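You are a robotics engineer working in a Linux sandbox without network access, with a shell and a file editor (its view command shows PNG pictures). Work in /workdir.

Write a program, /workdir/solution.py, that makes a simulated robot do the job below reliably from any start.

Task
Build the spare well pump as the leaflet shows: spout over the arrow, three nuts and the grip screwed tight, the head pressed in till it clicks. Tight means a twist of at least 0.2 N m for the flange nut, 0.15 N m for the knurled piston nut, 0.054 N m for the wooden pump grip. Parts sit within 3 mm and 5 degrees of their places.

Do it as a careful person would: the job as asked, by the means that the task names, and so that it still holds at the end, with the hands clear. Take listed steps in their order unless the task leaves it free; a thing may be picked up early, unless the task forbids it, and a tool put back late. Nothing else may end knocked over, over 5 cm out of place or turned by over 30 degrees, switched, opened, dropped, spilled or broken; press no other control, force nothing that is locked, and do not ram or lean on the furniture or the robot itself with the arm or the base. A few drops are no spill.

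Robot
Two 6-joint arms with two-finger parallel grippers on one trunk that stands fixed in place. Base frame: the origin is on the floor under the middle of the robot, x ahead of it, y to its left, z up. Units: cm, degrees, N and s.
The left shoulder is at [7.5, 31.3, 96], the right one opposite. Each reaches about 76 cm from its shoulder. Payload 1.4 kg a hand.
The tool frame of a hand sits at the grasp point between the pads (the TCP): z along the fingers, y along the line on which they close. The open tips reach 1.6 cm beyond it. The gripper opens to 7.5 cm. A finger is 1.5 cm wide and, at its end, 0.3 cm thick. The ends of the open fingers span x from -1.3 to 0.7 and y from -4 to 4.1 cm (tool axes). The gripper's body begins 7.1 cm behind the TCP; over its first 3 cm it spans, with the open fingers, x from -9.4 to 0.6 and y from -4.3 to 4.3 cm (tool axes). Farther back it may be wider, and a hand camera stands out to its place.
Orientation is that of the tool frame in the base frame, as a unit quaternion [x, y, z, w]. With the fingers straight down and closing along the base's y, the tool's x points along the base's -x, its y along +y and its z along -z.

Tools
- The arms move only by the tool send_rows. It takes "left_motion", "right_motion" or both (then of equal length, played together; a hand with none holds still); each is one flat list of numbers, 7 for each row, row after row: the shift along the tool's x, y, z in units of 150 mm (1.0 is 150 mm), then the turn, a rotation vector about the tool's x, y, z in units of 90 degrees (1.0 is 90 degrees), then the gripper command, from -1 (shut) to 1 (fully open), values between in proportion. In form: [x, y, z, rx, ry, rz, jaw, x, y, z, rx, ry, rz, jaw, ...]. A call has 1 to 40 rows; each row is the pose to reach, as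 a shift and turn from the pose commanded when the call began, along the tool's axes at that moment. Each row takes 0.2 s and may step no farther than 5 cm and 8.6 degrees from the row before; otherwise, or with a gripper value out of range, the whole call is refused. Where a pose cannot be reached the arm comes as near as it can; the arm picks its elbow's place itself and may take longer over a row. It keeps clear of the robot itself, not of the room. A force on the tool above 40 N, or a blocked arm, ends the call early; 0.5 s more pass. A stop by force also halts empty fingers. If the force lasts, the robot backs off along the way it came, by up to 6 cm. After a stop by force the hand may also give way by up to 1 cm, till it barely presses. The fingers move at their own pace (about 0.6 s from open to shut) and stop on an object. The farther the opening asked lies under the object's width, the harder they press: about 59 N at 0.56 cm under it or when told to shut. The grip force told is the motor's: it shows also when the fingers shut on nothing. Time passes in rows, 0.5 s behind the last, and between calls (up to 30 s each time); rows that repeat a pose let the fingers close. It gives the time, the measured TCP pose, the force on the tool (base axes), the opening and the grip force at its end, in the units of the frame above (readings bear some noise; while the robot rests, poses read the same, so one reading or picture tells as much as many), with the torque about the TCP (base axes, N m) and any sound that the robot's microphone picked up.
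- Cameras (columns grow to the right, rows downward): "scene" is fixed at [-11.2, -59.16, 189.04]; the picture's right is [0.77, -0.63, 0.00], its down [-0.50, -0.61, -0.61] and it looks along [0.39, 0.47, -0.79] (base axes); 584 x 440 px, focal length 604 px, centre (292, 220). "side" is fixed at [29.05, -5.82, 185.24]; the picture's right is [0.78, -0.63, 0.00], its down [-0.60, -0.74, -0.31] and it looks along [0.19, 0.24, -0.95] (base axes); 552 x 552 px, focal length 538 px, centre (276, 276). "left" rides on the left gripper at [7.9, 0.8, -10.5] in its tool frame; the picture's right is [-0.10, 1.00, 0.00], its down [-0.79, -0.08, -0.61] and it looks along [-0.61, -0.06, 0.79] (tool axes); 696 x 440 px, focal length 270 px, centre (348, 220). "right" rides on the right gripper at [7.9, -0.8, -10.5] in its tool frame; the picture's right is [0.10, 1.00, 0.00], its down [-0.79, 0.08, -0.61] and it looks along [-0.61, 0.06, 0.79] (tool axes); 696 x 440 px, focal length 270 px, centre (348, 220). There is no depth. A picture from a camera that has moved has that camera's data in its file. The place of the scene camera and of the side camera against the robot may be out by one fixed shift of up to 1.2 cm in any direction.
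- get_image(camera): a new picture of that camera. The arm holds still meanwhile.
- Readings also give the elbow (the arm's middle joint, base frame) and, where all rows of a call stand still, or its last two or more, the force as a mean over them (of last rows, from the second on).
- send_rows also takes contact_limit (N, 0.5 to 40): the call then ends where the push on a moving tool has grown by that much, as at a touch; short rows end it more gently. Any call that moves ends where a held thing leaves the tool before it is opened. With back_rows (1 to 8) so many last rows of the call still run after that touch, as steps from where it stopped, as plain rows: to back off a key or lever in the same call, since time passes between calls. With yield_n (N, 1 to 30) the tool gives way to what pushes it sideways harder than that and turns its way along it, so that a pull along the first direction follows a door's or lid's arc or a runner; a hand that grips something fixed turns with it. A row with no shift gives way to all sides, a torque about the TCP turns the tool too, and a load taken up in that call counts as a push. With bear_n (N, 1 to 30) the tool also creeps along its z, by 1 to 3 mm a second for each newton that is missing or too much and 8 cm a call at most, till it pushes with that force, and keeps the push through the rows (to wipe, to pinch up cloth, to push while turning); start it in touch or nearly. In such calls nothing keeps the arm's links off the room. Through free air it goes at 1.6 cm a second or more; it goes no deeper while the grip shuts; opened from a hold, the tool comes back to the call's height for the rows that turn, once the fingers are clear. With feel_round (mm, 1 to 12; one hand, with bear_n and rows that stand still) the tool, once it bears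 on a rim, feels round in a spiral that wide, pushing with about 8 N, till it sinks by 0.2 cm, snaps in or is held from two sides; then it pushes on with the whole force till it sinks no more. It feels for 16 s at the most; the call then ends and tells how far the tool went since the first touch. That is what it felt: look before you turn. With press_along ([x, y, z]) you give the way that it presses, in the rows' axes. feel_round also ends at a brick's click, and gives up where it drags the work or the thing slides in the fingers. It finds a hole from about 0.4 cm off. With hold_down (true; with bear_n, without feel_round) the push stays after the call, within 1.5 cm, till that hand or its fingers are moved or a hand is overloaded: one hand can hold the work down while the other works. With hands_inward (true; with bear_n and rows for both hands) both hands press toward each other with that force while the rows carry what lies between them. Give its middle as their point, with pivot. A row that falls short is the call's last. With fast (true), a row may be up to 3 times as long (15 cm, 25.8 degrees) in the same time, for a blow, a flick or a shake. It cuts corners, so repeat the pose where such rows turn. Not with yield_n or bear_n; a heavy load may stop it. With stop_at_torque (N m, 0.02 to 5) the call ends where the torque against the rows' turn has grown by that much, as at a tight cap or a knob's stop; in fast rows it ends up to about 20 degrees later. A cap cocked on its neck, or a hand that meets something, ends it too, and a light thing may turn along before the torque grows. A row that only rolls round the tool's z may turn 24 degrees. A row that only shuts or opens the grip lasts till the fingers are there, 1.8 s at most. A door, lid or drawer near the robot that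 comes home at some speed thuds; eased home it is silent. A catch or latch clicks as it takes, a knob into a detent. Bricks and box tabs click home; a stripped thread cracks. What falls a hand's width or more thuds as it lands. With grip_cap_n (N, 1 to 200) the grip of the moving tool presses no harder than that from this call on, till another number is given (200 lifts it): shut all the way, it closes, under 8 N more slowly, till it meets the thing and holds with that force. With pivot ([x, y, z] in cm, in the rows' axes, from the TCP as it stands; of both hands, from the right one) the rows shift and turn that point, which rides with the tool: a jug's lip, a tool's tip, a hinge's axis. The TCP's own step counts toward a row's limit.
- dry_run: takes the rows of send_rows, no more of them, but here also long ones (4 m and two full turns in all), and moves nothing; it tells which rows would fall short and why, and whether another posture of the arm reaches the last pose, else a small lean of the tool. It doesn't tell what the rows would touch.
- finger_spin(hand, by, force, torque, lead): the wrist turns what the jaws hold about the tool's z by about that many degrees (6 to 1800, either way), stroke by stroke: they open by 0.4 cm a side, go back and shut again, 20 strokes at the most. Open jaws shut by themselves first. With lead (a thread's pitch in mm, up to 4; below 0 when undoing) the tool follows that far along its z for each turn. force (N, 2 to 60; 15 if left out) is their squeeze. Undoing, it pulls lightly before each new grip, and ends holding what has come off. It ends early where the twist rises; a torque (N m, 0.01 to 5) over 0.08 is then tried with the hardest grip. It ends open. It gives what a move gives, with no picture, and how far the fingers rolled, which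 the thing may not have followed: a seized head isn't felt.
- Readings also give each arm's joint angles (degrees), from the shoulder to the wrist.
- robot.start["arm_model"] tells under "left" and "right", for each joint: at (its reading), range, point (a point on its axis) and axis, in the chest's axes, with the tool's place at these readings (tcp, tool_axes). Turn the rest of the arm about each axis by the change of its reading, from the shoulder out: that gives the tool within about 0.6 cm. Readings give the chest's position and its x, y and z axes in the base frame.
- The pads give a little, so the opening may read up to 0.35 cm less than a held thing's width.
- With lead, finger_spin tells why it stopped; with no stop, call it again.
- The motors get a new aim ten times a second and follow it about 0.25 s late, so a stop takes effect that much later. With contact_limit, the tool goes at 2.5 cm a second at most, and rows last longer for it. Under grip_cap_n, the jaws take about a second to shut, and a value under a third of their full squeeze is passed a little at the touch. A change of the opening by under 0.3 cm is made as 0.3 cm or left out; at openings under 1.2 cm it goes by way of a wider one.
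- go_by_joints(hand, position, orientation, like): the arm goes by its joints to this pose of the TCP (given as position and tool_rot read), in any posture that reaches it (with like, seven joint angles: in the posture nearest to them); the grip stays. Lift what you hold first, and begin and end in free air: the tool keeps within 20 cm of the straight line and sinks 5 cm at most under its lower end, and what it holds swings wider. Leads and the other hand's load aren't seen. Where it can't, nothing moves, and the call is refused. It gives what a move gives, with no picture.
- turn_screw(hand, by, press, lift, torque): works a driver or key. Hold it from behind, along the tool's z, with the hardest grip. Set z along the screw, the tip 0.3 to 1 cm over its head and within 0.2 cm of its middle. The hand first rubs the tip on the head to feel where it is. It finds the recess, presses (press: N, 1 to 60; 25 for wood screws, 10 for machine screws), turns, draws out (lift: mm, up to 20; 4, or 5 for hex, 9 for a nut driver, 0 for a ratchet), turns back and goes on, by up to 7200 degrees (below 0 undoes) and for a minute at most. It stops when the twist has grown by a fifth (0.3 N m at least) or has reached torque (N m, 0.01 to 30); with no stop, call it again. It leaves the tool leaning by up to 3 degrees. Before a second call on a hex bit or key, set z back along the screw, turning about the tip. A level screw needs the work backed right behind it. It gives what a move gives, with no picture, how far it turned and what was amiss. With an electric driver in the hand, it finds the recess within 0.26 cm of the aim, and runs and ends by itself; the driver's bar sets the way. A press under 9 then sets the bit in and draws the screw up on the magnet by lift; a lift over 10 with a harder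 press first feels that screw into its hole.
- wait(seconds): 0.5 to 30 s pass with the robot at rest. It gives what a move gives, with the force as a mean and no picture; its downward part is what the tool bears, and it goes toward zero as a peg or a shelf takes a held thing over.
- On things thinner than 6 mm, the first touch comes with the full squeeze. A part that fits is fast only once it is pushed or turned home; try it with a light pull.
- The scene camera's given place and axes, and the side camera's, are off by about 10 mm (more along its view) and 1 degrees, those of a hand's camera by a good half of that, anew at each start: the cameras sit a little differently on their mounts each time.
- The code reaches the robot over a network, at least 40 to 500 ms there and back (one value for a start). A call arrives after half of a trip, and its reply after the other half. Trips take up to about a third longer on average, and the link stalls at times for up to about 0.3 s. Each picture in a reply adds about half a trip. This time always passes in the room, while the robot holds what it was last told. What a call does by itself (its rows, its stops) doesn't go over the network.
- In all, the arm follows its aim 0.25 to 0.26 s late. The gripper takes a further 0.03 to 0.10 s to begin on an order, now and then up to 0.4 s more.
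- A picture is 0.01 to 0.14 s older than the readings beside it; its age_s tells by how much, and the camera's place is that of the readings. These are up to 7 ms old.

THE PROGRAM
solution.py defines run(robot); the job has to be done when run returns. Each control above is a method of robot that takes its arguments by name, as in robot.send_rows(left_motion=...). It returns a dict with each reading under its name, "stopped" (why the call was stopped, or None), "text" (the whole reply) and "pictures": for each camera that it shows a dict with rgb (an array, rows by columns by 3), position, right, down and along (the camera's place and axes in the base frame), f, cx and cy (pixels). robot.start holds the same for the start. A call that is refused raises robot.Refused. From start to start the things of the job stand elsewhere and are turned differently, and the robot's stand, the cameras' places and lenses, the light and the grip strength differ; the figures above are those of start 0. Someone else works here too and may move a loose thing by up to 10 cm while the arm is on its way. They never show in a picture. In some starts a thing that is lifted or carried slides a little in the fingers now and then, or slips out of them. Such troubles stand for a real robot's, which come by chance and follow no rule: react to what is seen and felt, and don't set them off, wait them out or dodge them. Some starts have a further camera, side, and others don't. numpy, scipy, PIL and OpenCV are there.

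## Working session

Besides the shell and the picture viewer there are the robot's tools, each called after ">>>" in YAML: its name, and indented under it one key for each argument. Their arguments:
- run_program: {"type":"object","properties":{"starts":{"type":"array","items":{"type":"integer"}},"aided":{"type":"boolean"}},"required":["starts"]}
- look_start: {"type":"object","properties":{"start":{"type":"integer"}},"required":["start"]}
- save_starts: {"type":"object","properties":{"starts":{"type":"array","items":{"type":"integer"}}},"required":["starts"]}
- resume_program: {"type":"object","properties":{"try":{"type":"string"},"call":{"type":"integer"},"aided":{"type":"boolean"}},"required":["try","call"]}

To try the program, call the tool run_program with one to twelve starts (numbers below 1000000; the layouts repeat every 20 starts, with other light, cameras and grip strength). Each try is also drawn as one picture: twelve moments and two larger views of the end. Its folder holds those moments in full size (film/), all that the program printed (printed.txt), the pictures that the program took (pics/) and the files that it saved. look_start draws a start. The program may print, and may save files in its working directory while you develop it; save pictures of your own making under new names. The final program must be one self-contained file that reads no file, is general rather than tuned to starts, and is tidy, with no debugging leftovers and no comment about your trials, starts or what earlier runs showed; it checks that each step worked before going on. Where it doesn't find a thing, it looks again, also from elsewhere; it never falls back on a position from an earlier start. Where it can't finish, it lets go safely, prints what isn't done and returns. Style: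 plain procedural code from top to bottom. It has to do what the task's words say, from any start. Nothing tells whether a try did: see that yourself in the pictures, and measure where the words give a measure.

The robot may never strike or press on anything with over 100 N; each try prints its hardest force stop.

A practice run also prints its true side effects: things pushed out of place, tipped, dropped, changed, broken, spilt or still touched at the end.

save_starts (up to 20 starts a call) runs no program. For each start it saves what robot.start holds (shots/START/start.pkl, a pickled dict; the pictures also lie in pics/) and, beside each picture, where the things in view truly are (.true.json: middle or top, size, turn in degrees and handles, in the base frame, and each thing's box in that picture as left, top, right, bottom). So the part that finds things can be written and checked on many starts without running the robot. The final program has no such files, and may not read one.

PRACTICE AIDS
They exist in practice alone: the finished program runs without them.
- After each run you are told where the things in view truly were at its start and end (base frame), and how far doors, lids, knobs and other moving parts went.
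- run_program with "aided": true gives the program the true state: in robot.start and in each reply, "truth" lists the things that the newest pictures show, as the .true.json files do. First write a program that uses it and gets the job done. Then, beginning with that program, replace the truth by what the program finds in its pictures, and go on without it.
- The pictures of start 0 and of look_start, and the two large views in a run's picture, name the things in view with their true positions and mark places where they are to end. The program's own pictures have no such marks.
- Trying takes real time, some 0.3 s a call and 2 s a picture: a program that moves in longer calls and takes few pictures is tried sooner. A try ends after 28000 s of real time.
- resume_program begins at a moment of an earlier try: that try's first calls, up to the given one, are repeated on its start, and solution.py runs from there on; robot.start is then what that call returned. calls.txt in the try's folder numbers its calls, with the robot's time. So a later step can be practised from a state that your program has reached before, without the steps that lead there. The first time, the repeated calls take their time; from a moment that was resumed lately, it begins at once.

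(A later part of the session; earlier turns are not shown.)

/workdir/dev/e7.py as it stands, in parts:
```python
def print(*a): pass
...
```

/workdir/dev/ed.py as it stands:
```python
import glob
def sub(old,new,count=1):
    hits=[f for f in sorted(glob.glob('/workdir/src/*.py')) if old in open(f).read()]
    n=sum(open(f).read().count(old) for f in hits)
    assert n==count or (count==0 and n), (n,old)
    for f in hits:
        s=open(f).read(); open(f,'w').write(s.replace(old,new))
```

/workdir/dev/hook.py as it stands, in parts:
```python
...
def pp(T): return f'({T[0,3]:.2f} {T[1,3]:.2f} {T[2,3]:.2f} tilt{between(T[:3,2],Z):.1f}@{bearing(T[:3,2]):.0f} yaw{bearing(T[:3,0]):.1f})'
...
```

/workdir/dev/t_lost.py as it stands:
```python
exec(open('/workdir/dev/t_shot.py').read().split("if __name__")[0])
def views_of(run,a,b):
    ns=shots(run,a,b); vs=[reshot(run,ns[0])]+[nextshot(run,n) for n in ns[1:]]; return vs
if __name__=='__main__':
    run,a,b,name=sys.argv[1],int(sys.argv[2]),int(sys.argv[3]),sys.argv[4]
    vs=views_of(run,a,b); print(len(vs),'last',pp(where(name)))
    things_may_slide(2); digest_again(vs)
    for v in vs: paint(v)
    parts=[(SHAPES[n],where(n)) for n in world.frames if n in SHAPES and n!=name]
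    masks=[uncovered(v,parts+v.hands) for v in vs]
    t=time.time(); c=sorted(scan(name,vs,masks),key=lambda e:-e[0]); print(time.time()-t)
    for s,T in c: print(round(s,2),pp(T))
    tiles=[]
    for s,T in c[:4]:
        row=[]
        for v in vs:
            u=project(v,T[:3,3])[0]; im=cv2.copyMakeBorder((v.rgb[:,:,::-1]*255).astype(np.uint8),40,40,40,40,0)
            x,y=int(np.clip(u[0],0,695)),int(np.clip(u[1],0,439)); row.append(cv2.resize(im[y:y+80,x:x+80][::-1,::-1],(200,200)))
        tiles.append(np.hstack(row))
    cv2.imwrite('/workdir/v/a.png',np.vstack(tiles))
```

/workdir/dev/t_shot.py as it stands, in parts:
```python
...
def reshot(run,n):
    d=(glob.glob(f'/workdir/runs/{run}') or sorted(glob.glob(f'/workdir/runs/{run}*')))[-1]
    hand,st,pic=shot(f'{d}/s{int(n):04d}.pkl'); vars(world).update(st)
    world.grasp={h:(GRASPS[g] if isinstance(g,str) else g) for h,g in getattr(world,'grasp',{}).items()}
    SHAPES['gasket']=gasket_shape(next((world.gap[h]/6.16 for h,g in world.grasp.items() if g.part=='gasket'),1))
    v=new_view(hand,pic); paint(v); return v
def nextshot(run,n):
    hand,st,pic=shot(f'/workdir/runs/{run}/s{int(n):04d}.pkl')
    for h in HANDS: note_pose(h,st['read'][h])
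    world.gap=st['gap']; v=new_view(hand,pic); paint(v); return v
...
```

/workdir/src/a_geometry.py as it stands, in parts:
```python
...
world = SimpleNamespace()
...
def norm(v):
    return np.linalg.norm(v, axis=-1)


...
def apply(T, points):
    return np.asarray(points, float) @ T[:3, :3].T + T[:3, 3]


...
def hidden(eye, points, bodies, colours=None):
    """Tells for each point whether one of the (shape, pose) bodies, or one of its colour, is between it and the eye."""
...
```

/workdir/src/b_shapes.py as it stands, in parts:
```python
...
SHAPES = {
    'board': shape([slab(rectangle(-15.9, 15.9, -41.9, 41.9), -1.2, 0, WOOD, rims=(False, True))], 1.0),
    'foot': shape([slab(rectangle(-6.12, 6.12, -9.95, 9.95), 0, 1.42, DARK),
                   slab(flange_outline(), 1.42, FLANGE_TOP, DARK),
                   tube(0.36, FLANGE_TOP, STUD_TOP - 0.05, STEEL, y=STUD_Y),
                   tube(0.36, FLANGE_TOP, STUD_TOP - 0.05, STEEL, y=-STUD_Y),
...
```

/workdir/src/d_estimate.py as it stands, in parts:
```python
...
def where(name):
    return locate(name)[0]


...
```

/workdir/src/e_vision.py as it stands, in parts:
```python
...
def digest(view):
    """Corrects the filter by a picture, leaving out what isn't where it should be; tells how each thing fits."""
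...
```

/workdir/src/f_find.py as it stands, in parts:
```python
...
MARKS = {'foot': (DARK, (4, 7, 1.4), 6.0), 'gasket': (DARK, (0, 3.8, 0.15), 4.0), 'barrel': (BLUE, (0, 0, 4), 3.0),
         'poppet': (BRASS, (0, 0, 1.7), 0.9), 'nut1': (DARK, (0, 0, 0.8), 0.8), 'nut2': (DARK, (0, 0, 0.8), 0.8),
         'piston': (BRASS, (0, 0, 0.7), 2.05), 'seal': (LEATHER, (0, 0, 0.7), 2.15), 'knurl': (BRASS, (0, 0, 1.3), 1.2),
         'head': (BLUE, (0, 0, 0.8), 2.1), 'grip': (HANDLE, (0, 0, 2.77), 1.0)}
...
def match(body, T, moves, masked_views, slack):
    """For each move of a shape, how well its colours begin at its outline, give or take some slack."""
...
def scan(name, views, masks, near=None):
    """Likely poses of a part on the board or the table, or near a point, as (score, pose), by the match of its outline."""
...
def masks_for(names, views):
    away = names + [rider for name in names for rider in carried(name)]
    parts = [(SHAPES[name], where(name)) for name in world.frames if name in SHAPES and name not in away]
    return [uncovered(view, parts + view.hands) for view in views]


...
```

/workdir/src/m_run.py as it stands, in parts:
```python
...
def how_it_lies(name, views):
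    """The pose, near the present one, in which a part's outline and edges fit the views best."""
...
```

```bash
cd /workdir; awk '/recover grip 183/,0' runs/060_start12/log.txt | cut -c1-200 | grep -v "^    \|^>> park\|^>> watch" | sed 's/  */ /g' | awk '/^#/{n=substr($1,2)+0; if(n>209&&n<228) next} {print}' | cut -c1-170 | head -110
```

```text
recover grip 183
>> reach right socket (56.33 -23.17 75.22 h27.2 p24.9 r0.6)
#184 t283 r n1 (38.12 -7.83 80.85 h-30.1 p41.0 r-1.6) lag[-0. -0.12 -0.13] [-0.4 0. -0.2] F[2.5, 4.3, -0.7] T[-0.03, 0.0, -0.02] g3.48/0.1 
#185 t286 r n8 (54.91 -23.99 78.90 h27.1 p25.3 r0.7) lag[ 0. -0.15 -0.07] [ 0.1 -0.2 -0.3] F[-2.5, 0.2, 0.9] T[-0.05, 0.0, -0.09] g3.48/0.1 
#186 look r dT[-0.19 -0.03 -0.12 0. -0.26 -0.25] boar:401/100 barr:96/83 foot:1597/91 grip:501/84 pist:755/77 righ:294/97 |
>> expect grip 501/0.84/0.59
#187 t287 r n2 (55.58 -23.39 76.47 h27.7 p25.0 r0.6) lag[-0.08 0.02 -0.1 ] [ 0.1 -0.1 -0.1] F[-3.1, -0.3, 1.2] T[0.0, 0.03, 0.01] g3.48/0.0 
>> nudged ['barrel']
#188 look r dT[-0.03 -0.03 -0.03 0.06 -0.05 0.16] boar:314/100 foot:1597/88 grip:565/77 pist:445/72 righ:290/98 |
#189 t288 r n1 (56.27 -23.21 75.12 h27.9 p24.9 r0.7) lag[ 0.04 -0.11 -0.09] [0.1 0.1 0.1] F[-2.8, -0.4, 1.3] T[0.01, 0.05, -0.03] g3.48/0.1 
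#190 t289 r n1 (56.25 -23.15 75.17 h27.9 p24.9 r0.7) lag[ 0.03 -0.09 -0.09] [0.1 0.2 0.1] F[4.3, 0.2, -1.2] T[-0.01, 0.02, 0.0] g3.48/0.1 
#191 t290 r n3 (56.32 -23.13 75.21 h27.9 p25.0 r0.7) lag[ 0.1 -0.07 -0.05] [0.1 0.1 0.1] F[-2.3, 0.1, -0.1] T[0.02, -0.04, -0.03] g1.68/50.6 {'grip_cap_n': 200} 
#192 t291 r n2 (56.33 -23.03 78.38 h28.0 p24.8 r0.7) lag[ 0.03 0.05 -0.36] [-0. 0.3 0.2] F[-1.6, 0.1, -1.1] T[-0.01, -0.02, 0.0] g1.68/51.1 
#193 look r dT[ 0.08 -0.03 -0. 0.07 0.15 0.18] boar:276/100 foot:1469/88 grip:597/100 pist:474/82 righ:237/73 | grip d[ 0.2 0.09 -0.05] off[ -1.09 11.56 -12.61] tilt85.5
>> expect grip 597/1.00/0.63
>> set_down right grip
#194 t294 r n1 (53.93 -23.31 78.62 h27.8 p24.6 r0.8) lag[-0.04 0.1 -0.26] [-0. 0.1 0. ] F[4.0, 0.3, -1.9] T[0.02, 0.05, 0.0] g1.68/50.4 
#195 t298 r n15 (48.96 -22.83 76.61 h135.0 p36.4 r0.1) lag[-0.09 0.12 -0.31] [ 0.2 0.4 -0.1] F[0.4, 0.4, 0.2] T[0.05, 0.06, -0.03] g1.68/51.0 
#196 look r dT[-0.02 0.08 0.13 -0.08 -0.1 0.11] boar:675/100 head:660/59 foot:1247/70 grip:583/94 knur:339/95 righ:237/79 | grip d[-0.01 -0.09 -0.35] off[ -8.98 10.8 -14.
#197 t299 r n1 (49.00 -22.86 75.56 h135.0 p37.5 r-0.1) lag[-0.05 0.12 -0.15] [0.2 0.3 0.1] F[0.3, 0.7, 0.8] T[0.01, 0.07, 0.02] g1.68/50.9 
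#198 t300 r n1 (48.95 -23.02 75.53 h134.8 p37.4 r0.0) lag[-0.12 0.01 -0.24] [ 0.3 0.7 -0. ] F[-0.4, 0.9, -0.6] T[0.02, 0.0, -0.01] g1.68/50.8 
#199 t300 r n1 (48.95 -23.02 75.53 h134.8 p37.4 r0.0) lag[-0.16 -0. -0.31] [ 0.4 0.9 -0.1] F[0.3, 0.2, -1.2] T[0.01, 0.02, -0.02] g1.68/50.7 
#200 t301 r n1 (49.06 -22.96 75.70 h134.9 p37.9 r-0.1) lag[-0.08 0.04 -0.21] [0.1 0.6 0. ] F[-0.6, -0.8, -0.5] T[0.05, -0.01, 0.02] g1.68/50.8 
#201 t302 r n3 (49.04 -22.94 75.18 h134.9 p38.1 r-0.3) lag[-0.1 0.06 -0.09] [ 0.1 0.3 -0.1] F[-1.4, -0.1, 0.7] T[0.06, 0.01, -0.01] g1.68/50.7 
#202 t304 r n2 (49.13 -22.94 75.22 h134.9 p38.1 r-0.4) lag[-0.01 0.06 -0.05] [ 0.2 0.3 -0. ] F[-0.7, -0.5, 1.8] T[0.02, 0.03, 0.04] g3.48/0.1 {'grip_cap_n': 200} 
#203 t305 r n3 (47.37 -21.17 78.10 h135.0 p38.0 r-0.2) lag[-0.02 0.02 -0.28] [-0.1 0.2 0.1] F[0.1, 0.4, -1.6] T[0.08, 0.0, 0.02] g3.48/0.0 
>> lay grip (49.46 -23.41 73.16 tilt0.0@0 yaw-44.8)
>> examine grip
#204 t309 r n15 (45.02 -25.88 85.74 h30.2 p34.8 r-0.5) lag[-0.06 0.02 -0.13] [-0.5 -0. 0.1] F[2.5, 0.3, -0.4] T[-0.05, 0.03, 0.0] g7.47/0.0 
>> nudged ['head']
#205 look r dT[-0.03 0.05 -0.01 -0.08 -0.01 0.03] boar:350/99 gask:109/91 head:265/98 barr:234/88 foot:1013/76 nut1:165/93 nut2:132/87 pist:530/85 popp:311/100 righ:317/1
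#206 t313 r n12 (47.15 -19.61 81.48 h-59.9 p50.1 r0.0) lag[-0.12 0.02 -0.1 ] [-0.1 -0. 0.1] F[-3.1, -3.5, 1.1] T[0.03, 0.0, 0.04] g7.47/0.1 
#207 look r dT[-0.1 -0.01 0.02 0.04 -0.19 0.16] boar:417/100 head:289/94 foot:818/89 pist:322/94 knur:164/89 righ:317/98 |
>> lay grip (52.58 -27.32 73.75 tilt28.0@17 yaw106.5)
>> lay grip (52.64 -27.83 73.75 tilt28.0@24 yaw114.0)
>> lay grip (53.64 -26.19 73.75 tilt28.0@-108 yaw-18.0)
>> lay grip (52.20 -27.21 73.79 tilt33.2@18 yaw107.8)
>> nudged ['piston']
>> expect grip 178/0.30/0.28 323/0.34/0.23
trouble grip the grip is not where it should be 207 ['run', 'recover', 'move_aside', 'set_down', 'examine', 'expect']
>> free_hands 
#208 t317 r n10 (26.90 -37.91 100.91 h10.0 p20.3 r-0.2) lag[-0.15 0.06 -0.09] [-0.2 -0.2 -0.3] F[-1.6, 1.8, -1.6] T[0.03, -0.03, -0.01] g7.47/0.0 
#209 t320 l n8 (29.95 10.05 106.03 h-0.1 p18.0 r-0.2) lag[-0.04 0.04 0.03] [-0.2 0. -0.1] F[-2.5, 1.0, -2.2] T[-0.03, -0.05, -0.01] g0.0/34.1 
>> search ['grip']
>> lay grip (52.71 -26.49 74.11 tilt86.0@-47 yaw-46.5)
>> search []
>> search []
>> search []
== survey3 call 226 t 342 real 401
>> examine grip
#228 t350 r n1 (48.43 -32.13 87.40 h30.3 p35.2 r0.1) lag[0.13 0.07 0.05] [ 0.2 -0.1 0.3] F[-2.9, -0.1, 0.6] T[0.0, 0.01, 0.03] g7.5/0.0 
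#229 look r dT[-0.1 -0.05 -0.04 0.01 -0.23 0.11] boar:314/100 head:204/100 barr:238/80 foot:1046/87 nut1:172/91 nut2:136/86 pist:390/83 popp:322/98 righ:317/100 |
#230 t353 r n11 (53.54 -25.85 80.72 h-59.4 p34.7 r0.0) lag[ 0.32 0.25 -0.03] [ 0.5 -0. 0.5] F[-3.4, -1.3, -0.1] T[-0.01, -0.01, 0.02] g7.5/0.2 
#231 t354 r n1 (53.33 -26.07 80.60 h-59.9 p35.0 r-0.1) lag[ 0.03 0.02 -0.19] [-0.1 0.2 0.1] F[3.0, 0.8, 0.4] T[0.01, 0.08, 0.0] g7.5/0.0 
#232 look r dT[-0.02 0.02 -0.08 -0.04 0.08 0.11] boar:723/100 head:647/97 foot:110/100 pist:475/87 righ:317/96 |
>> lay grip (52.86 -26.37 74.11 tilt86.0@-47 yaw-46.5)
>> lay grip (56.71 -30.33 74.11 tilt86.0@135 yaw135.0)
>> lay grip (56.38 -30.54 74.11 tilt86.0@132 yaw132.0)
>> lay grip (56.88 -30.04 74.11 tilt86.0@136 yaw136.5)
>> lay grip (52.59 -26.52 74.11 tilt86.0@-42 yaw-42.0)
>> lay grip (53.14 -26.09 74.11 tilt86.0@-48 yaw-48.0)
>> lay grip (54.68 -32.25 74.11 tilt86.0@134 yaw133.5)
>> lay grip (53.54 -28.99 73.75 tilt28.0@40 yaw130.5)
>> lay grip (54.55 -32.61 74.11 tilt86.0@136 yaw136.5)
>> lay grip (52.61 -26.87 74.11 tilt86.0@-39 yaw-39.0)
>> lay grip (56.72 -30.43 74.02 tilt87.2@136 yaw127.3)
>> expect grip 259/0.95/0.76 394/0.95/0.51
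 #232 grip est (56.68 -30.40 74.02 tilt85.9@134 yaw152.8) mid [ 55.34 -29.01 74.16] truth {'centre': [55.1, -29.2, 74.2], 'yaw': 44.0, 'tilt': 86}
recover grip 232
>> reach right piston (58.14 -34.28 88.36 h4.1 p69.5 r0.3)
#233 t359 r n8 (50.73 -34.28 82.17 h-0.4 p49.8 r-0.4) lag[-0.04 -0.02 -0.12] [-0.3 0.2 -0.4] F[-0.3, 0.4, 1.7] T[0.02, 0.05, 0.03] g7.5/0.1 
#234 look r dT[-0.08 -0.02 0.01 0.04 -0.13 0.2 ] boar:332/100 head:484/100 foot:742/93 grip:336/98 pist:584/90 righ:317/89 |
>> expect piston 584/0.90/0.92
#235 t361 r n3 (54.35 -34.61 89.57 h4.0 p69.2 r-0.1) lag[-0.11 -0.03 -0.15] [-0.2 0.3 -0. ] F[-0.9, 0.1, -0.7] T[0.01, -0.03, -0.02] g2.61/0.1 
#236 look r dT[ 0.01 0.12 0. -0.24 0.01 0.29] pist:358/97 righ:265/88 |
>> expect piston 358/0.97/1.00
#237 t362 r n2 (56.79 -34.44 88.92 h3.8 p69.5 r0.1) lag[-0.03 -0.01 0.04] [-0.1 0.1 -0. ] F[-1.0, 0.2, 1.5] T[0.04, 0.04, -0.03] g2.61/0.1 
#238 look r dT[-0.03 -0.09 0. 0.15 -0.06 -0.16] pist:384/96 righ:265/88 |
#239 t363 r n1 (58.23 -34.22 88.54 h3.7 p69.8 r-0.2) lag[0.01 0.09 0.18] [-0.5 -0.3 -0.3] F[-3.0, -0.1, 2.1] T[-0.03, 0.01, 0.0] g2.61/0.1 
#240 t364 r n1 (58.16 -34.26 88.33 h3.7 p69.5 r0.0) lag[-0.06 0.09 0.04] [-0.4 -0.1 -0.4] F[-1.4, 0.4, 0.3] T[0.0, -0.02, 0.03] g2.61/0.2 
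#241 t365 r n3 (58.16 -34.29 88.34 h3.7 p69.5 r0.0) lag[-0.06 0.06 0.05] [-0.4 -0.1 -0.4] F[-0.3, 0.2, 0.4] T[0.03, 0.01, 0.02] g0.72/51.2 {'grip_cap_n': 200} 
#242 t367 r n3 (58.17 -34.34 91.85 h3.7 p69.1 r-0.0) lag[-0.5 0.03 -0.87] [ 0.1 2.6 -0.2] F[1.6, 0.4, -5.3] T[-0.02, -0.02, 0.0] g0.72/51.4 
#243 look r dT[-0. -0. 0. 0. -0. 0.] pist:381/98 righ:141/2/t78! | piston d[ 0.12 -0.06 -0.06] off[ 5.2 -65.42 -9.06] tilt0.5
>> expect piston 381/0.98/1.00
>> set_down right piston
#244 t369 r n5 (54.20 -27.39 94.63 h-29.6 p69.5 r0.0) lag[-0.26 0. -0.87] [-0.3 1.9 0.6] F[-0.1, -1.0, -3.4] T[0.01, -0.04, 0.02] g0.72/51.1 
#245 t371 r n3 (49.40 -20.53 90.49 h-29.7 p69.5 r0.3) lag[-0.28 0.2 -0.51] [-0.3 1.6 0.8] F[1.3, 0.2, -1.1] T[-0.04, 0.02, 0.06] g0.72/51.0 
#246 look r dT[-0. 0. 0. 0. -0. 0.] pist:403/100 righ:141/5/t89! | piston d[-0.57 0.31 -0.14] off[ -4.07 -51.37 -10.57] tilt2.8
#247 t372 r n1 (49.43 -20.54 89.14 h-29.9 p72.2 r0.2) lag[-0.18 0.15 -0.49] [-0.5 1.6 0.6] F[1.0, 0.3, -0.3] T[-0.01, 0.05, 0.03] g0.72/51.4 
#248 t372 r n1 (49.38 -20.64 89.10 h-29.8 p72.3 r0.3) lag[-0.18 0.12 -0.52] [-0.5 1.5 0.7] F[-0.7, -0.5, -0.1] T[-0.02, 0.03, -0.01] g0.72/51.7 
#249 t374 r n3 (49.41 -20.78 88.50 h-30.0 p72.4 r0.3) lag[-0.14 -0.02 -0.47] [-0.6 1.4 0.6] F[0.3, 0.2, -1.2] T[0.01, 0.05, -0.01] g0.72/51.3 
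#250 t375 r n2 (49.54 -20.73 88.66 h-30.1 p72.8 r0.9) lag[-0.01 0.04 -0.31] [-0.2 0.8 0.5] F[1.0, 0.9, 0.2] T[-0.01, 0.09, -0.03] g2.52/0.0 {'grip_cap_n': 200} 
#251 t376 r n2 (46.37 -18.71 89.76 h-30.2 p72.9 r0.7) lag[ 0.16 0.12 -0.08] [-0.2 0. -0.1] F[2.4, 0.9, -0.7] T[0.02, -0.01, 0.03] g2.52/0.1 
>> lay piston (49.62 -20.90 73.16 tilt0.0@0 yaw-29.7)
#252 t378 r n3 (43.24 -17.06 82.56 h-30.0 p50.2 r-0.0) lag[0.08 0.11 0.19] [-0.1 -0.1 -0. ] F[-2.0, -1.6, 1.1] T[-0.03, -0.03, -0.03] g7.5/0.0 
#253 look r dT[-0.01 0.09 -0.01 -0.21 -0.07 -0.2 ] boar:326/100 head:434/99 foot:1637/88 grip:183/84 pist:565/99 righ:317/90 |
>> expect piston 565/0.99/0.94
>> reach right socket (56.24 -30.23 75.25 h-46.9 p10.4 r8.6)
#254 t380 r n4 (44.09 -30.06 89.17 h-14.6 p34.2 r5.9) lag[ 0.07 0.21 -0.15] [-0.3 -0.1 -0.3] F[-3.1, -0.1, -0.9] T[-0.01, 0.0, 0.0] g3.51/0.1 
#255 t382 r n5 (55.46 -30.26 79.34 h-47.1 p10.3 r8.3) lag[-0.05 0.09 0.15] [-0.3 0.1 -0.1] F[0.8, 0.4, -0.9] T[0.02, -0.02, 0.01] g3.51/0.1 
#256 look r dT[-0. 0.05 -0.07 -0.1 0.04 0.15] boar:721/100 head:1029/96 foot:174/77 grip:492/96 righ:294/100 |
>> expect grip 492/0.96/0.79
#257 t383 r n2 (55.93 -30.38 76.88 h-47.3 p10.3 r8.4) lag[ 0. -0. 0.16] [-0.3 0.1 -0.5] F[0.6, 1.3, 0.0] T[-0.03, 0.04, -0.01] g3.51/0.1 
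#258 look r dT[ 0.04 0.06 -0.03 -0.07 0.04 -0.03] boar:683/100 head:1197/97 foot:149/83 grip:567/97 righ:294/100 |
#259 t384 r n1 (56.19 -30.36 75.25 h-47.3 p10.2 r8.3) lag[ 0. -0.01 0.02] [-0.4 0.2 -0.4] F[-3.9, 1.0, 1.8] T[0.05, 0.04, 0.01] g3.51/0.0 
#260 t386 r n3 (56.35 -30.36 75.33 h-47.3 p10.3 r8.5) lag[ 0.16 -0.01 0.1 ] [-0.3 0. -0.4] F[-2.9, 1.1, -0.5] T[-0.01, 0.0, 0.0] g1.65/51.4 {'grip_cap_n': 200} 
#261 t387 r n2 (56.27 -30.39 78.63 h-47.3 p10.1 r8.2) lag[-0.08 -0.02 -0.19] [-0. 0.3 0. ] F[1.7, 0.0, -1.6] T[0.01, -0.02, 0.02] g1.65/51.1 
#262 look r dT[ 0.02 -0.01 0.03 0.06 0.01 0.05] boar:698/98 head:1023/98 foot:131/75 grip:599/98 righ:256/71 | grip d[ 0.02 -0.04 -0.15] off[ 6.42 -9.48 -12.49] tilt85.1
>> expect grip 599/0.98/0.83
#263 t389 r n4 (54.68 -29.00 80.85 h-17.7 p9.7 r3.1) lag[-0. -0.01 -0.17] [-0.1 0.1 -0.5] F[4.8, -0.6, -1.1] T[0.0, -0.01, -0.02] g1.65/51.0 
```

```bash
cd /workdir; awk '/^#263/,0' runs/060_start12/log.txt | sed 's/  */ /g' | cut -c1-230 | head -12; echo; awk '/recover grip 155/,0' runs/060_start19/log.txt | grep -v "^    \|^>> park\|^>> watch" | sed 's/  */ /g' | awk '/^#/{n=substr($1,2)+0; if(n>178&&n<200) next} {print}' | cut -c1-230 | head -70
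```

```text
#263 t389 r n4 (54.68 -29.00 80.85 h-17.7 p9.7 r3.1) lag[-0. -0.01 -0.17] [-0.1 0.1 -0.5] F[4.8, -0.6, -1.1] T[0.0, -0.01, -0.02] g1.65/51.0 
#264 t390 r n13 (53.21 -27.12 81.36 h-12.1 p2.5 r-2.4) lag[ 6.31 -16.01 -11.26] [ 19.9 -78.8 -45.8] F[1.6, -0.6, -2.8] T[0.01, 0.07, -0.01] g1.65/50.8 ['right hand out of reach, approached as far as the arm can: row 2 (row 2: join
>> park left
#265 t391 r n12 (53.72 -27.02 82.05 h-12.1 p2.1 r-2.0) lag[ 6.81 -15.91 -10.59] [ 20.8 -80.3 -45.6] F[2.0, 0.5, -0.9] T[-0.03, 0.0, -0.01] g1.65/50.8 ['right hand out of reach, approached as far as the arm can: row 1 (row 1: joint
#266 t392 r n12 (53.66 -26.97 82.18 h-11.7 p2.1 r-2.0) lag[ 6.75 -15.86 -10.46] [ 21. -80.2 -45.3] F[-2.8, -0.2, 0.6] T[-0.02, 0.0, 0.02] g1.65/50.9 ['right hand out of reach, approached as far as the arm can: row 1 (row 1: joint 
trouble grip the right hand finds no free way 266 ['run', 'recover', 'travel']
>> free_hands 
>> set_down right grip
>> park left
#267 t396 r n12 (57.12 -28.13 77.99 h-105.0 p7.0 r-0.3) lag[-0.12 -0.07 -0.16] [-0.1 0.4 0.4] F[-3.7, -0.4, -1.0] T[-0.02, 0.01, 0.02] g1.65/50.8 
#268 look r dT[ 0.03 -0. -0.1 -0.01 0.04 0.13] boar:528/100 head:493/96 grip:588/99 pist:734/94 knur:123/100 righ:256/77 | grip d[-0.02 -0.01 0. ] off[ 6.66 -7.4 -13.07] tilt86.3
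#269 t397 r n1 (57.10 -28.05 76.70 h-105.0 p6.9 r-0.1) lag[-0.18 -0.07 -0.04] [-0.1 0.1 0.5] F[0.0, -0.1, 1.0] T[0.0, 0.03, 0.01] g1.65/50.7 

recover grip 155
>> reach right socket (49.01 -8.83 75.41 h36.9 p14.0 r0.1)
#156 t281 r n2 (41.10 3.76 79.99 h45.0 p53.8 r-0.1) lag[-0.11 0.24 -0.05] [ 0.3 -0.3 -0.3] F[1.5, 1.6, -2.1] T[0.04, -0.01, -0.03] g3.52/0.1 
#157 t283 r n5 (48.11 -9.16 79.37 h36.9 p14.0 r0.3) lag[-0.1 0.16 0.03] [-0. 0.1 -0. ] F[-5.2, -1.4, -0.2] T[-0.04, -0.04, 0.0] g3.52/0.2 
#158 look r dT[-0.15 0.01 -0.14 0.14 -0.17 0.04] boar:679/100 gask:234/93 head:733/99 barr:280/88 foot:431/84 grip:360/89 knur:198/100 nut1:245/100 nut2:142/85 seal:202/92 popp:287/92 righ:201/100 |
>> expect grip 360/0.89/0.49
#159 t285 r n2 (48.82 -9.10 76.94 h37.1 p14.1 r-0.1) lag[ 0.08 -0.01 0.09] [-0.1 -0.3 -0.3] F[-2.7, -1.6, 0.9] T[-0.04, -0.01, -0.02] g3.52/0.1 
#160 look r dT[ 0.06 0.06 0.01 -0.15 0.11 -0.04] boar:572/98 gask:168/82 head:844/100 barr:176/81 foot:326/80 grip:355/82 knur:218/100 nut1:280/100 nut2:146/87 seal:219/93 popp:99/95 righ:201/96 |
#161 t287 r n1 (49.04 -8.92 75.45 h37.2 p13.9 r0.2) lag[ 0.02 -0.05 0.04] [ 0.1 -0.1 -0.3] F[-2.7, -1.2, 1.4] T[-0.03, 0.05, -0.01] g3.52/0.0 
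#162 t289 r n3 (49.09 -8.84 75.42 h37.4 p13.8 r0.1) lag[0.07 0.03 0.01] [-0. -0.1 -0. ] F[-2.2, -1.4, 0.4] T[-0.03, -0.02, -0.02] g1.68/52.6 {'grip_cap_n': 200} 
#163 t290 r n2 (48.90 -8.98 78.79 h37.4 p13.5 r0.2) lag[-0.19 -0.14 -0.12] [-0.1 0.3 0. ] F[-1.2, -1.0, -1.9] T[0.02, -0.01, 0.0] g1.68/52.7 
#164 look r dT[ 0.03 -0.02 0.04 0.08 0.03 0.04] boar:662/100 gask:236/92 head:794/99 barr:275/85 foot:480/89 grip:306/97 knur:199/99 nut1:260/100 nut2:150/83 seal:210/93 popp:200/91 righ:103/74 | grip d[ 0.09 0.04 -0.06] off[-11.7
>> expect grip 306/0.97/0.50
#165 t294 r n11 (44.79 -12.37 90.34 h44.1 p88.3 r1.2) lag[ 0.68 0.51 -1.92] [-8.4 9.4 -0.7] F[0.5, -0.3, 0.1] T[-0.07, 0.03, -0.03] g1.68/53.0 ['right hand out of reach, approached as far as the arm can: row 10 (row 10: joint 4 at
#166 t295 r n2 (44.79 -12.32 90.43 h44.2 p88.3 r1.2) lag[ 0.62 0.57 -1.84] [-8.4 9.4 -0.5] F[-0.7, 0.0, -2.3] T[-0.01, -0.02, 0.0] g1.68/52.3 ['right hand out of reach, approached as far as the arm can: row 1 (row 1: joint 4 at it
#167 t296 r n2 (44.83 -12.38 90.53 h44.1 p88.5 r1.1) lag[ 0.66 0.51 -1.74] [-8.3 9.2 -0.6] F[0.3, -0.4, -0.9] T[-0.01, -0.03, -0.02] g1.68/53.3 ['right hand out of reach, approached as far as the arm can: row 1 (row 1: joint 4 at 
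trouble grip the right hand finds no free way 167 ['run', 'recover', 'travel']
>> free_hands 
>> set_down right grip
#168 t300 r n10 (46.88 -4.65 77.62 h29.6 p15.4 r0.4) lag[-0.03 -0.03 0.27] [ 0.5 -0.2 0.1] F[-3.2, -2.2, 1.1] T[-0.01, -0.03, 0.03] g1.68/53.1 
#169 look r dT[-0.06 -0.14 -0.07 0.06 -0.09 -0.01] boar:518/98 gask:274/92 head:539/92 barr:352/86 foot:584/80 grip:305/90 knur:216/100 nut1:298/100 nut2:166/93 seal:238/92 popp:122/100 righ:103/69 | grip d[ 0.11 -0.09 0.05] off[-
#170 t302 r n1 (46.79 -4.62 76.16 h29.8 p15.0 r0.2) lag[-0.11 0. 0.29] [ 0.3 -0. 0.1] F[2.9, 2.0, -2.0] T[-0.04, 0.02, 0.01] g1.68/52.8 
#171 t303 r n1 (46.88 -4.64 75.91 h29.7 p15.0 r0.2) lag[-0.13 -0. 0.29] [ 0.5 -0.1 0.1] F[-2.7, -2.3, 0.8] T[0.02, 0.01, 0.01] g1.68/53.1 
#172 t304 r n3 (46.98 -4.58 75.42 h29.7 p15.1 r0.2) lag[-0.04 0.05 0.45] [ 0.5 -0.2 0.1] F[0.4, -0.3, 3.1] T[0.0, 0.04, 0.0] g1.68/53.1 
#173 t306 r n2 (46.93 -4.60 75.36 h29.7 p15.0 r0.2) lag[-0.09 0.03 0.39] [ 0.5 -0.1 0.1] F[-0.7, 0.0, 0.7] T[-0.01, 0.05, 0.0] g3.48/0.1 {'grip_cap_n': 200} 
#174 t307 r n3 (45.92 -5.02 79.45 h29.8 p15.1 r0.3) lag[-0.1 0.09 0.24] [ 0.1 -0.1 0.2] F[4.1, 3.7, -1.2] T[-0.04, 0.02, -0.01] g3.48/0.2 
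>> lay grip (46.71 -4.74 74.09 tilt86.0@30 yaw34.2)
>> examine grip
#175 t309 r n3 (46.52 -4.75 81.20 h30.2 p35.4 r0.2) lag[-0.15 -0.02 0.34] [ 0.3 -0.2 0.2] F[3.9, 2.1, -0.9] T[-0.01, 0.09, -0.02] g7.48/0.1 
#176 look r dT[ 0.1 -0.06 0.04 0.06 0.09 0.1 ] boar:464/98 gask:191/88 head:634/98 barr:199/83 foot:814/77 knur:197/100 nut1:312/100 nut2:146/87 seal:213/93 popp:135/100 righ:236/83 |
#177 t313 r n10 (50.62 -8.04 84.54 h110.2 p35.1 r-0.6) lag[-0.19 0. 0.33] [ 0.3 -0.5 0.1] F[-4.8, -0.5, -1.3] T[-0.02, -0.02, -0.02] g7.48/0.0 
#178 look r dT[-0.09 0.03 -0.12 -0.03 -0.03 -0.06] boar:651/100 gask:76/67 foot:969/85 nut1:123/99 nut2:84/92 seal:111/90 popp:100/87 righ:210/100 |
>> lay grip (51.44 -1.62 74.11 tilt86.0@-150 yaw-150.0)
>> lay grip (47.01 -5.08 74.11 tilt86.0@30 yaw30.0)
>> lay grip (51.91 -2.43 74.11 tilt86.0@-150 yaw-150.0)
>> lay grip (46.42 -4.03 74.11 tilt86.0@30 yaw30.0)
>> lay grip (49.52 -4.51 73.75 tilt28.0@117 yaw-153.0)
>> lay grip (51.78 -1.81 74.11 tilt86.0@-154 yaw-154.5)
>> lay grip (49.05 -4.45 73.75 tilt28.0@111 yaw-159.0)
>> lay grip (48.66 -2.32 73.75 tilt28.0@-62 yaw28.5)
>> lay grip (51.13 -1.49 74.11 tilt86.0@-147 yaw-147.0)
>> lay grip (48.00 -2.69 73.75 tilt28.0@-51 yaw39.0)
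>> lay grip (46.73 -4.62 74.22 tilt86.7@31 yaw40.4)
>> expect grip 404/0.92/0.36 290/0.96/0.76
#201 t353 r n7 (27.07 -38.05 101.19 h10.1 p20.2 r0.4) lag[ 0.07 -0.04 0.19] [ 0.5 -0.1 0.1] F[-1.1, 1.7, -1.7] T[-0.07, 0.01, -0.02] g7.5/0.0 
>> search []
>> search []
>> search []
>> search []
== survey3 call 201 t 353 real 351
recover grip 201
>> reach right socket (47.03 -4.47 75.40 h29.6 p13.3 r-0.1)
#202 t358 r n11 (46.49 -4.74 80.03 h29.8 p13.7 r0.1) lag[0.26 0.17 0.74] [ 0.4 -0.2 0.1] F[-3.2, -2.1, 0.6] T[-0.02, -0.03, 0.0] g3.5/0.0 
#203 t359 r n1 (46.18 -4.83 79.37 h29.9 p13.4 r-0.0) lag[-0.06 0.09 0.07] [ 0.1 -0. 0.2] F[2.1, 0.5, 0.5] T[0.0, 0.09, -0.01] g3.5/0.0 
#204 look r dT[-0.02 -0.09 -0. 0.18 -0.06 0.13] boar:615/100 gask:354/94 head:673/96 barr:366/89 foot:525/78 grip:354/90 knur:199/100 nut1:256/100 nut2:160/91 seal:223/89 popp:297/98 righ:201/100 |
>> expect grip 354/0.90/0.49
#205 t361 r n2 (46.61 -4.54 76.93 h29.7 p13.4 r-0.2) lag[-0.07 0.09 0.07] [-0. -0.1 0.2] F[-0.3, 0.5, 0.9] T[-0.01, 0.01, -0.02] g3.5/0.0 
#206 look r dT[-0.03 -0.06 -0.04 0.05 -0.04 0.07] boar:464/96 gask:255/93 head:473/95 barr:286/85 foot:382/71 grip:352/88 knur:221/100 nut1:303/100 nut2:170/95 seal:244/89 popp:111/98 righ:201/96 |
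#207 t363 r n1 (46.91 -4.53 75.33 h29.7 p13.4 r-0.2) lag[-0.04 -0.05 -0.07] [-0.1 -0. 0.1] F[-1.7, -1.3, 1.8] T[-0.03, 0.07, -0.03] g3.5/0.0 
#208 t365 r n3 (46.91 -4.54 75.35 h29.7 p13.4 r-0.2) lag[-0.04 -0.06 -0.05] [-0.1 -0. 0.1] F[0.0, -0.4, 1.3] T[-0.04, -0.01, -0.02] g1.68/52.7 {'grip_cap_n': 200} 
#209 SLIP the grip has slipped out of the right hand stopped in row 2 (right hand): the held thing left the tool; the commanded pose is now the measured one [] r (46.78 -4.64 78.49 h29.7 p13.2 r-0.2) g0.0/41.5
trouble grip the grip has slipped out of the right hand 209 ['run', 'recover', 'pick', 'go', 'play', '<genexpr>', 'send', 'send']
>> free_hands 
#210 t368 r n2 (46.74 -4.69 78.41 h29.7 p13.2 r-0.3) lag[-0.04 -0.05 -0.08] [-0.1 -0. -0. ] F[-0.1, -0.2, -0.6] T[0.0, 0.0, -0.05] g1.4/0.1 {'grip_cap_n': 200} 
#211 t369 r n2 (45.94 -5.01 82.36 h29.7 p13.2 r-0.2) lag[0.02 0.1 0.06] [0.1 0. 0. ] F[2.6, 1.0, -0.3] T[0.01, 0.0, 0.0] g1.4/0.1 
#212 t372 r n11 (26.81 -38.12 100.85 h9.8 p20.0 r-0.1) lag[-0.2 -0.18 -0.13] [-0.2 -0.1 -0.3] F[-0.3, 0.8, 0.0] T[-0.04, 0.04, 0.0] g1.4/0.1 
```

```bash
cd /workdir/dev; PYTHONPATH=.:$PYTHONPATH python - <<'E'
from ed import sub
sub("""'seal': (90, 180), 'knurl': (90, 180), 'head'""","""'seal': (90,), 'knurl': (90,), 'head'""",1)
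sub("""np.linspace((1.6, 1.37), (1.95, 1.37), 6)""","""((1.5, 1.37), (1.87, 1.37))""",1)
sub("""        scores.append((norm(np.diff(tones, axis=0)).sum(0) - 0.08)[~hidden(view.T[:3, 3], rings[-1], bodies)].sum())
""","""        if name == 'knurl':
            contrast = norm(np.diff(tones, axis=0)).sum(0)
        else:
            contrast = np.log((tones[1].sum(1) + 0.01) / (tones[0].sum(1) + 0.01)).clip(0, 0.16)
        scores.append((contrast - 0.08)[~hidden(view.T[:3, 3], rings[-1], bodies)].sum())
""",1)
sub("""seal's inner rim in its place""","""seal's light rim in its place""",1)
sub("""    ways = [(0, 0, True)] * (name in world.racks) + [(*way, False) for way in product(tilts, (0, 12, -12, 24, -24))]
""","""    leans = (0, 12, -12) + (24, -24) * (name != 'grip')
    ways = [(0, 0, True)] * (name in world.racks) + [(*way, False) for way in product(tilts, leans)]
""",1)
E
cat > t_ex2.py <<'E'
exec(open('/workdir/dev/t_lost.py').read().split("if __name__=='__main__':\n    run,a,b,name")[0])
run,c1,c2,name=sys.argv[1],int(sys.argv[2]),int(sys.argv[3]),sys.argv[4]
vs=[reshot(run,c1)]; digest(vs[0]); vs.append(nextshot(run,c2)); digest(vs[1]); world.covered.discard(name)
print(pp(where(name)))
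for sc,T in sorted(scan(name,vs,masks_for([name],vs),apply(where(name),MARKS[name][1])),key=lambda e:-e[0])[:30]: print(round(sc,2),pp(T))
print('present',match(SHAPES[name],where(name),np.zeros((1,3)),list(zip(vs,masks_for([name],vs))),0.08))
print('->',pp(how_it_lies(name,vs)))
E
python t_ex2.py 060_start9 113 114 knurl; python t_cup.py; python - <<'E'
E
```

```text
(28.51 -15.65 74.71 tilt179.3@-155 yaw-175.5)
0.73 (27.25 -13.85 73.20 tilt90.0@0 yaw0.0)
0.63 (28.81 -13.72 73.20 tilt90.0@-96 yaw-96.0)
0.63 (29.70 -13.70 73.20 tilt90.0@-168 yaw-168.0)
0.62 (29.82 -13.65 73.20 tilt90.0@168 yaw168.0)
0.61 (28.57 -16.31 73.20 tilt90.0@96 yaw96.0)
0.52 (27.24 -12.57 73.20 tilt90.0@0 yaw0.0)
0.52 (29.70 -12.18 73.20 tilt90.0@-168 yaw-168.0)
0.51 (28.03 -12.61 73.20 tilt90.0@-72 yaw-72.0)
0.5 (29.81 -12.84 73.20 tilt90.0@168 yaw168.0)
0.49 (28.39 -16.37 73.20 tilt90.0@72 yaw72.0)
0.46 (27.48 -12.85 73.20 tilt90.0@-24 yaw-24.0)
0.43 (27.91 -13.00 73.20 tilt90.0@-48 yaw-48.0)
0.42 (28.02 -11.33 73.20 tilt90.0@-72 yaw-72.0)
0.41 (29.83 -14.61 73.20 tilt90.0@144 yaw144.0)
0.41 (28.02 -13.69 73.20 tilt90.0@72 yaw72.0)
0.4 (29.07 -13.69 73.20 tilt90.0@120 yaw120.0)
present [0.75]
-> (27.21 -13.80 73.21 tilt90.7@-1 yaw177.1)
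```

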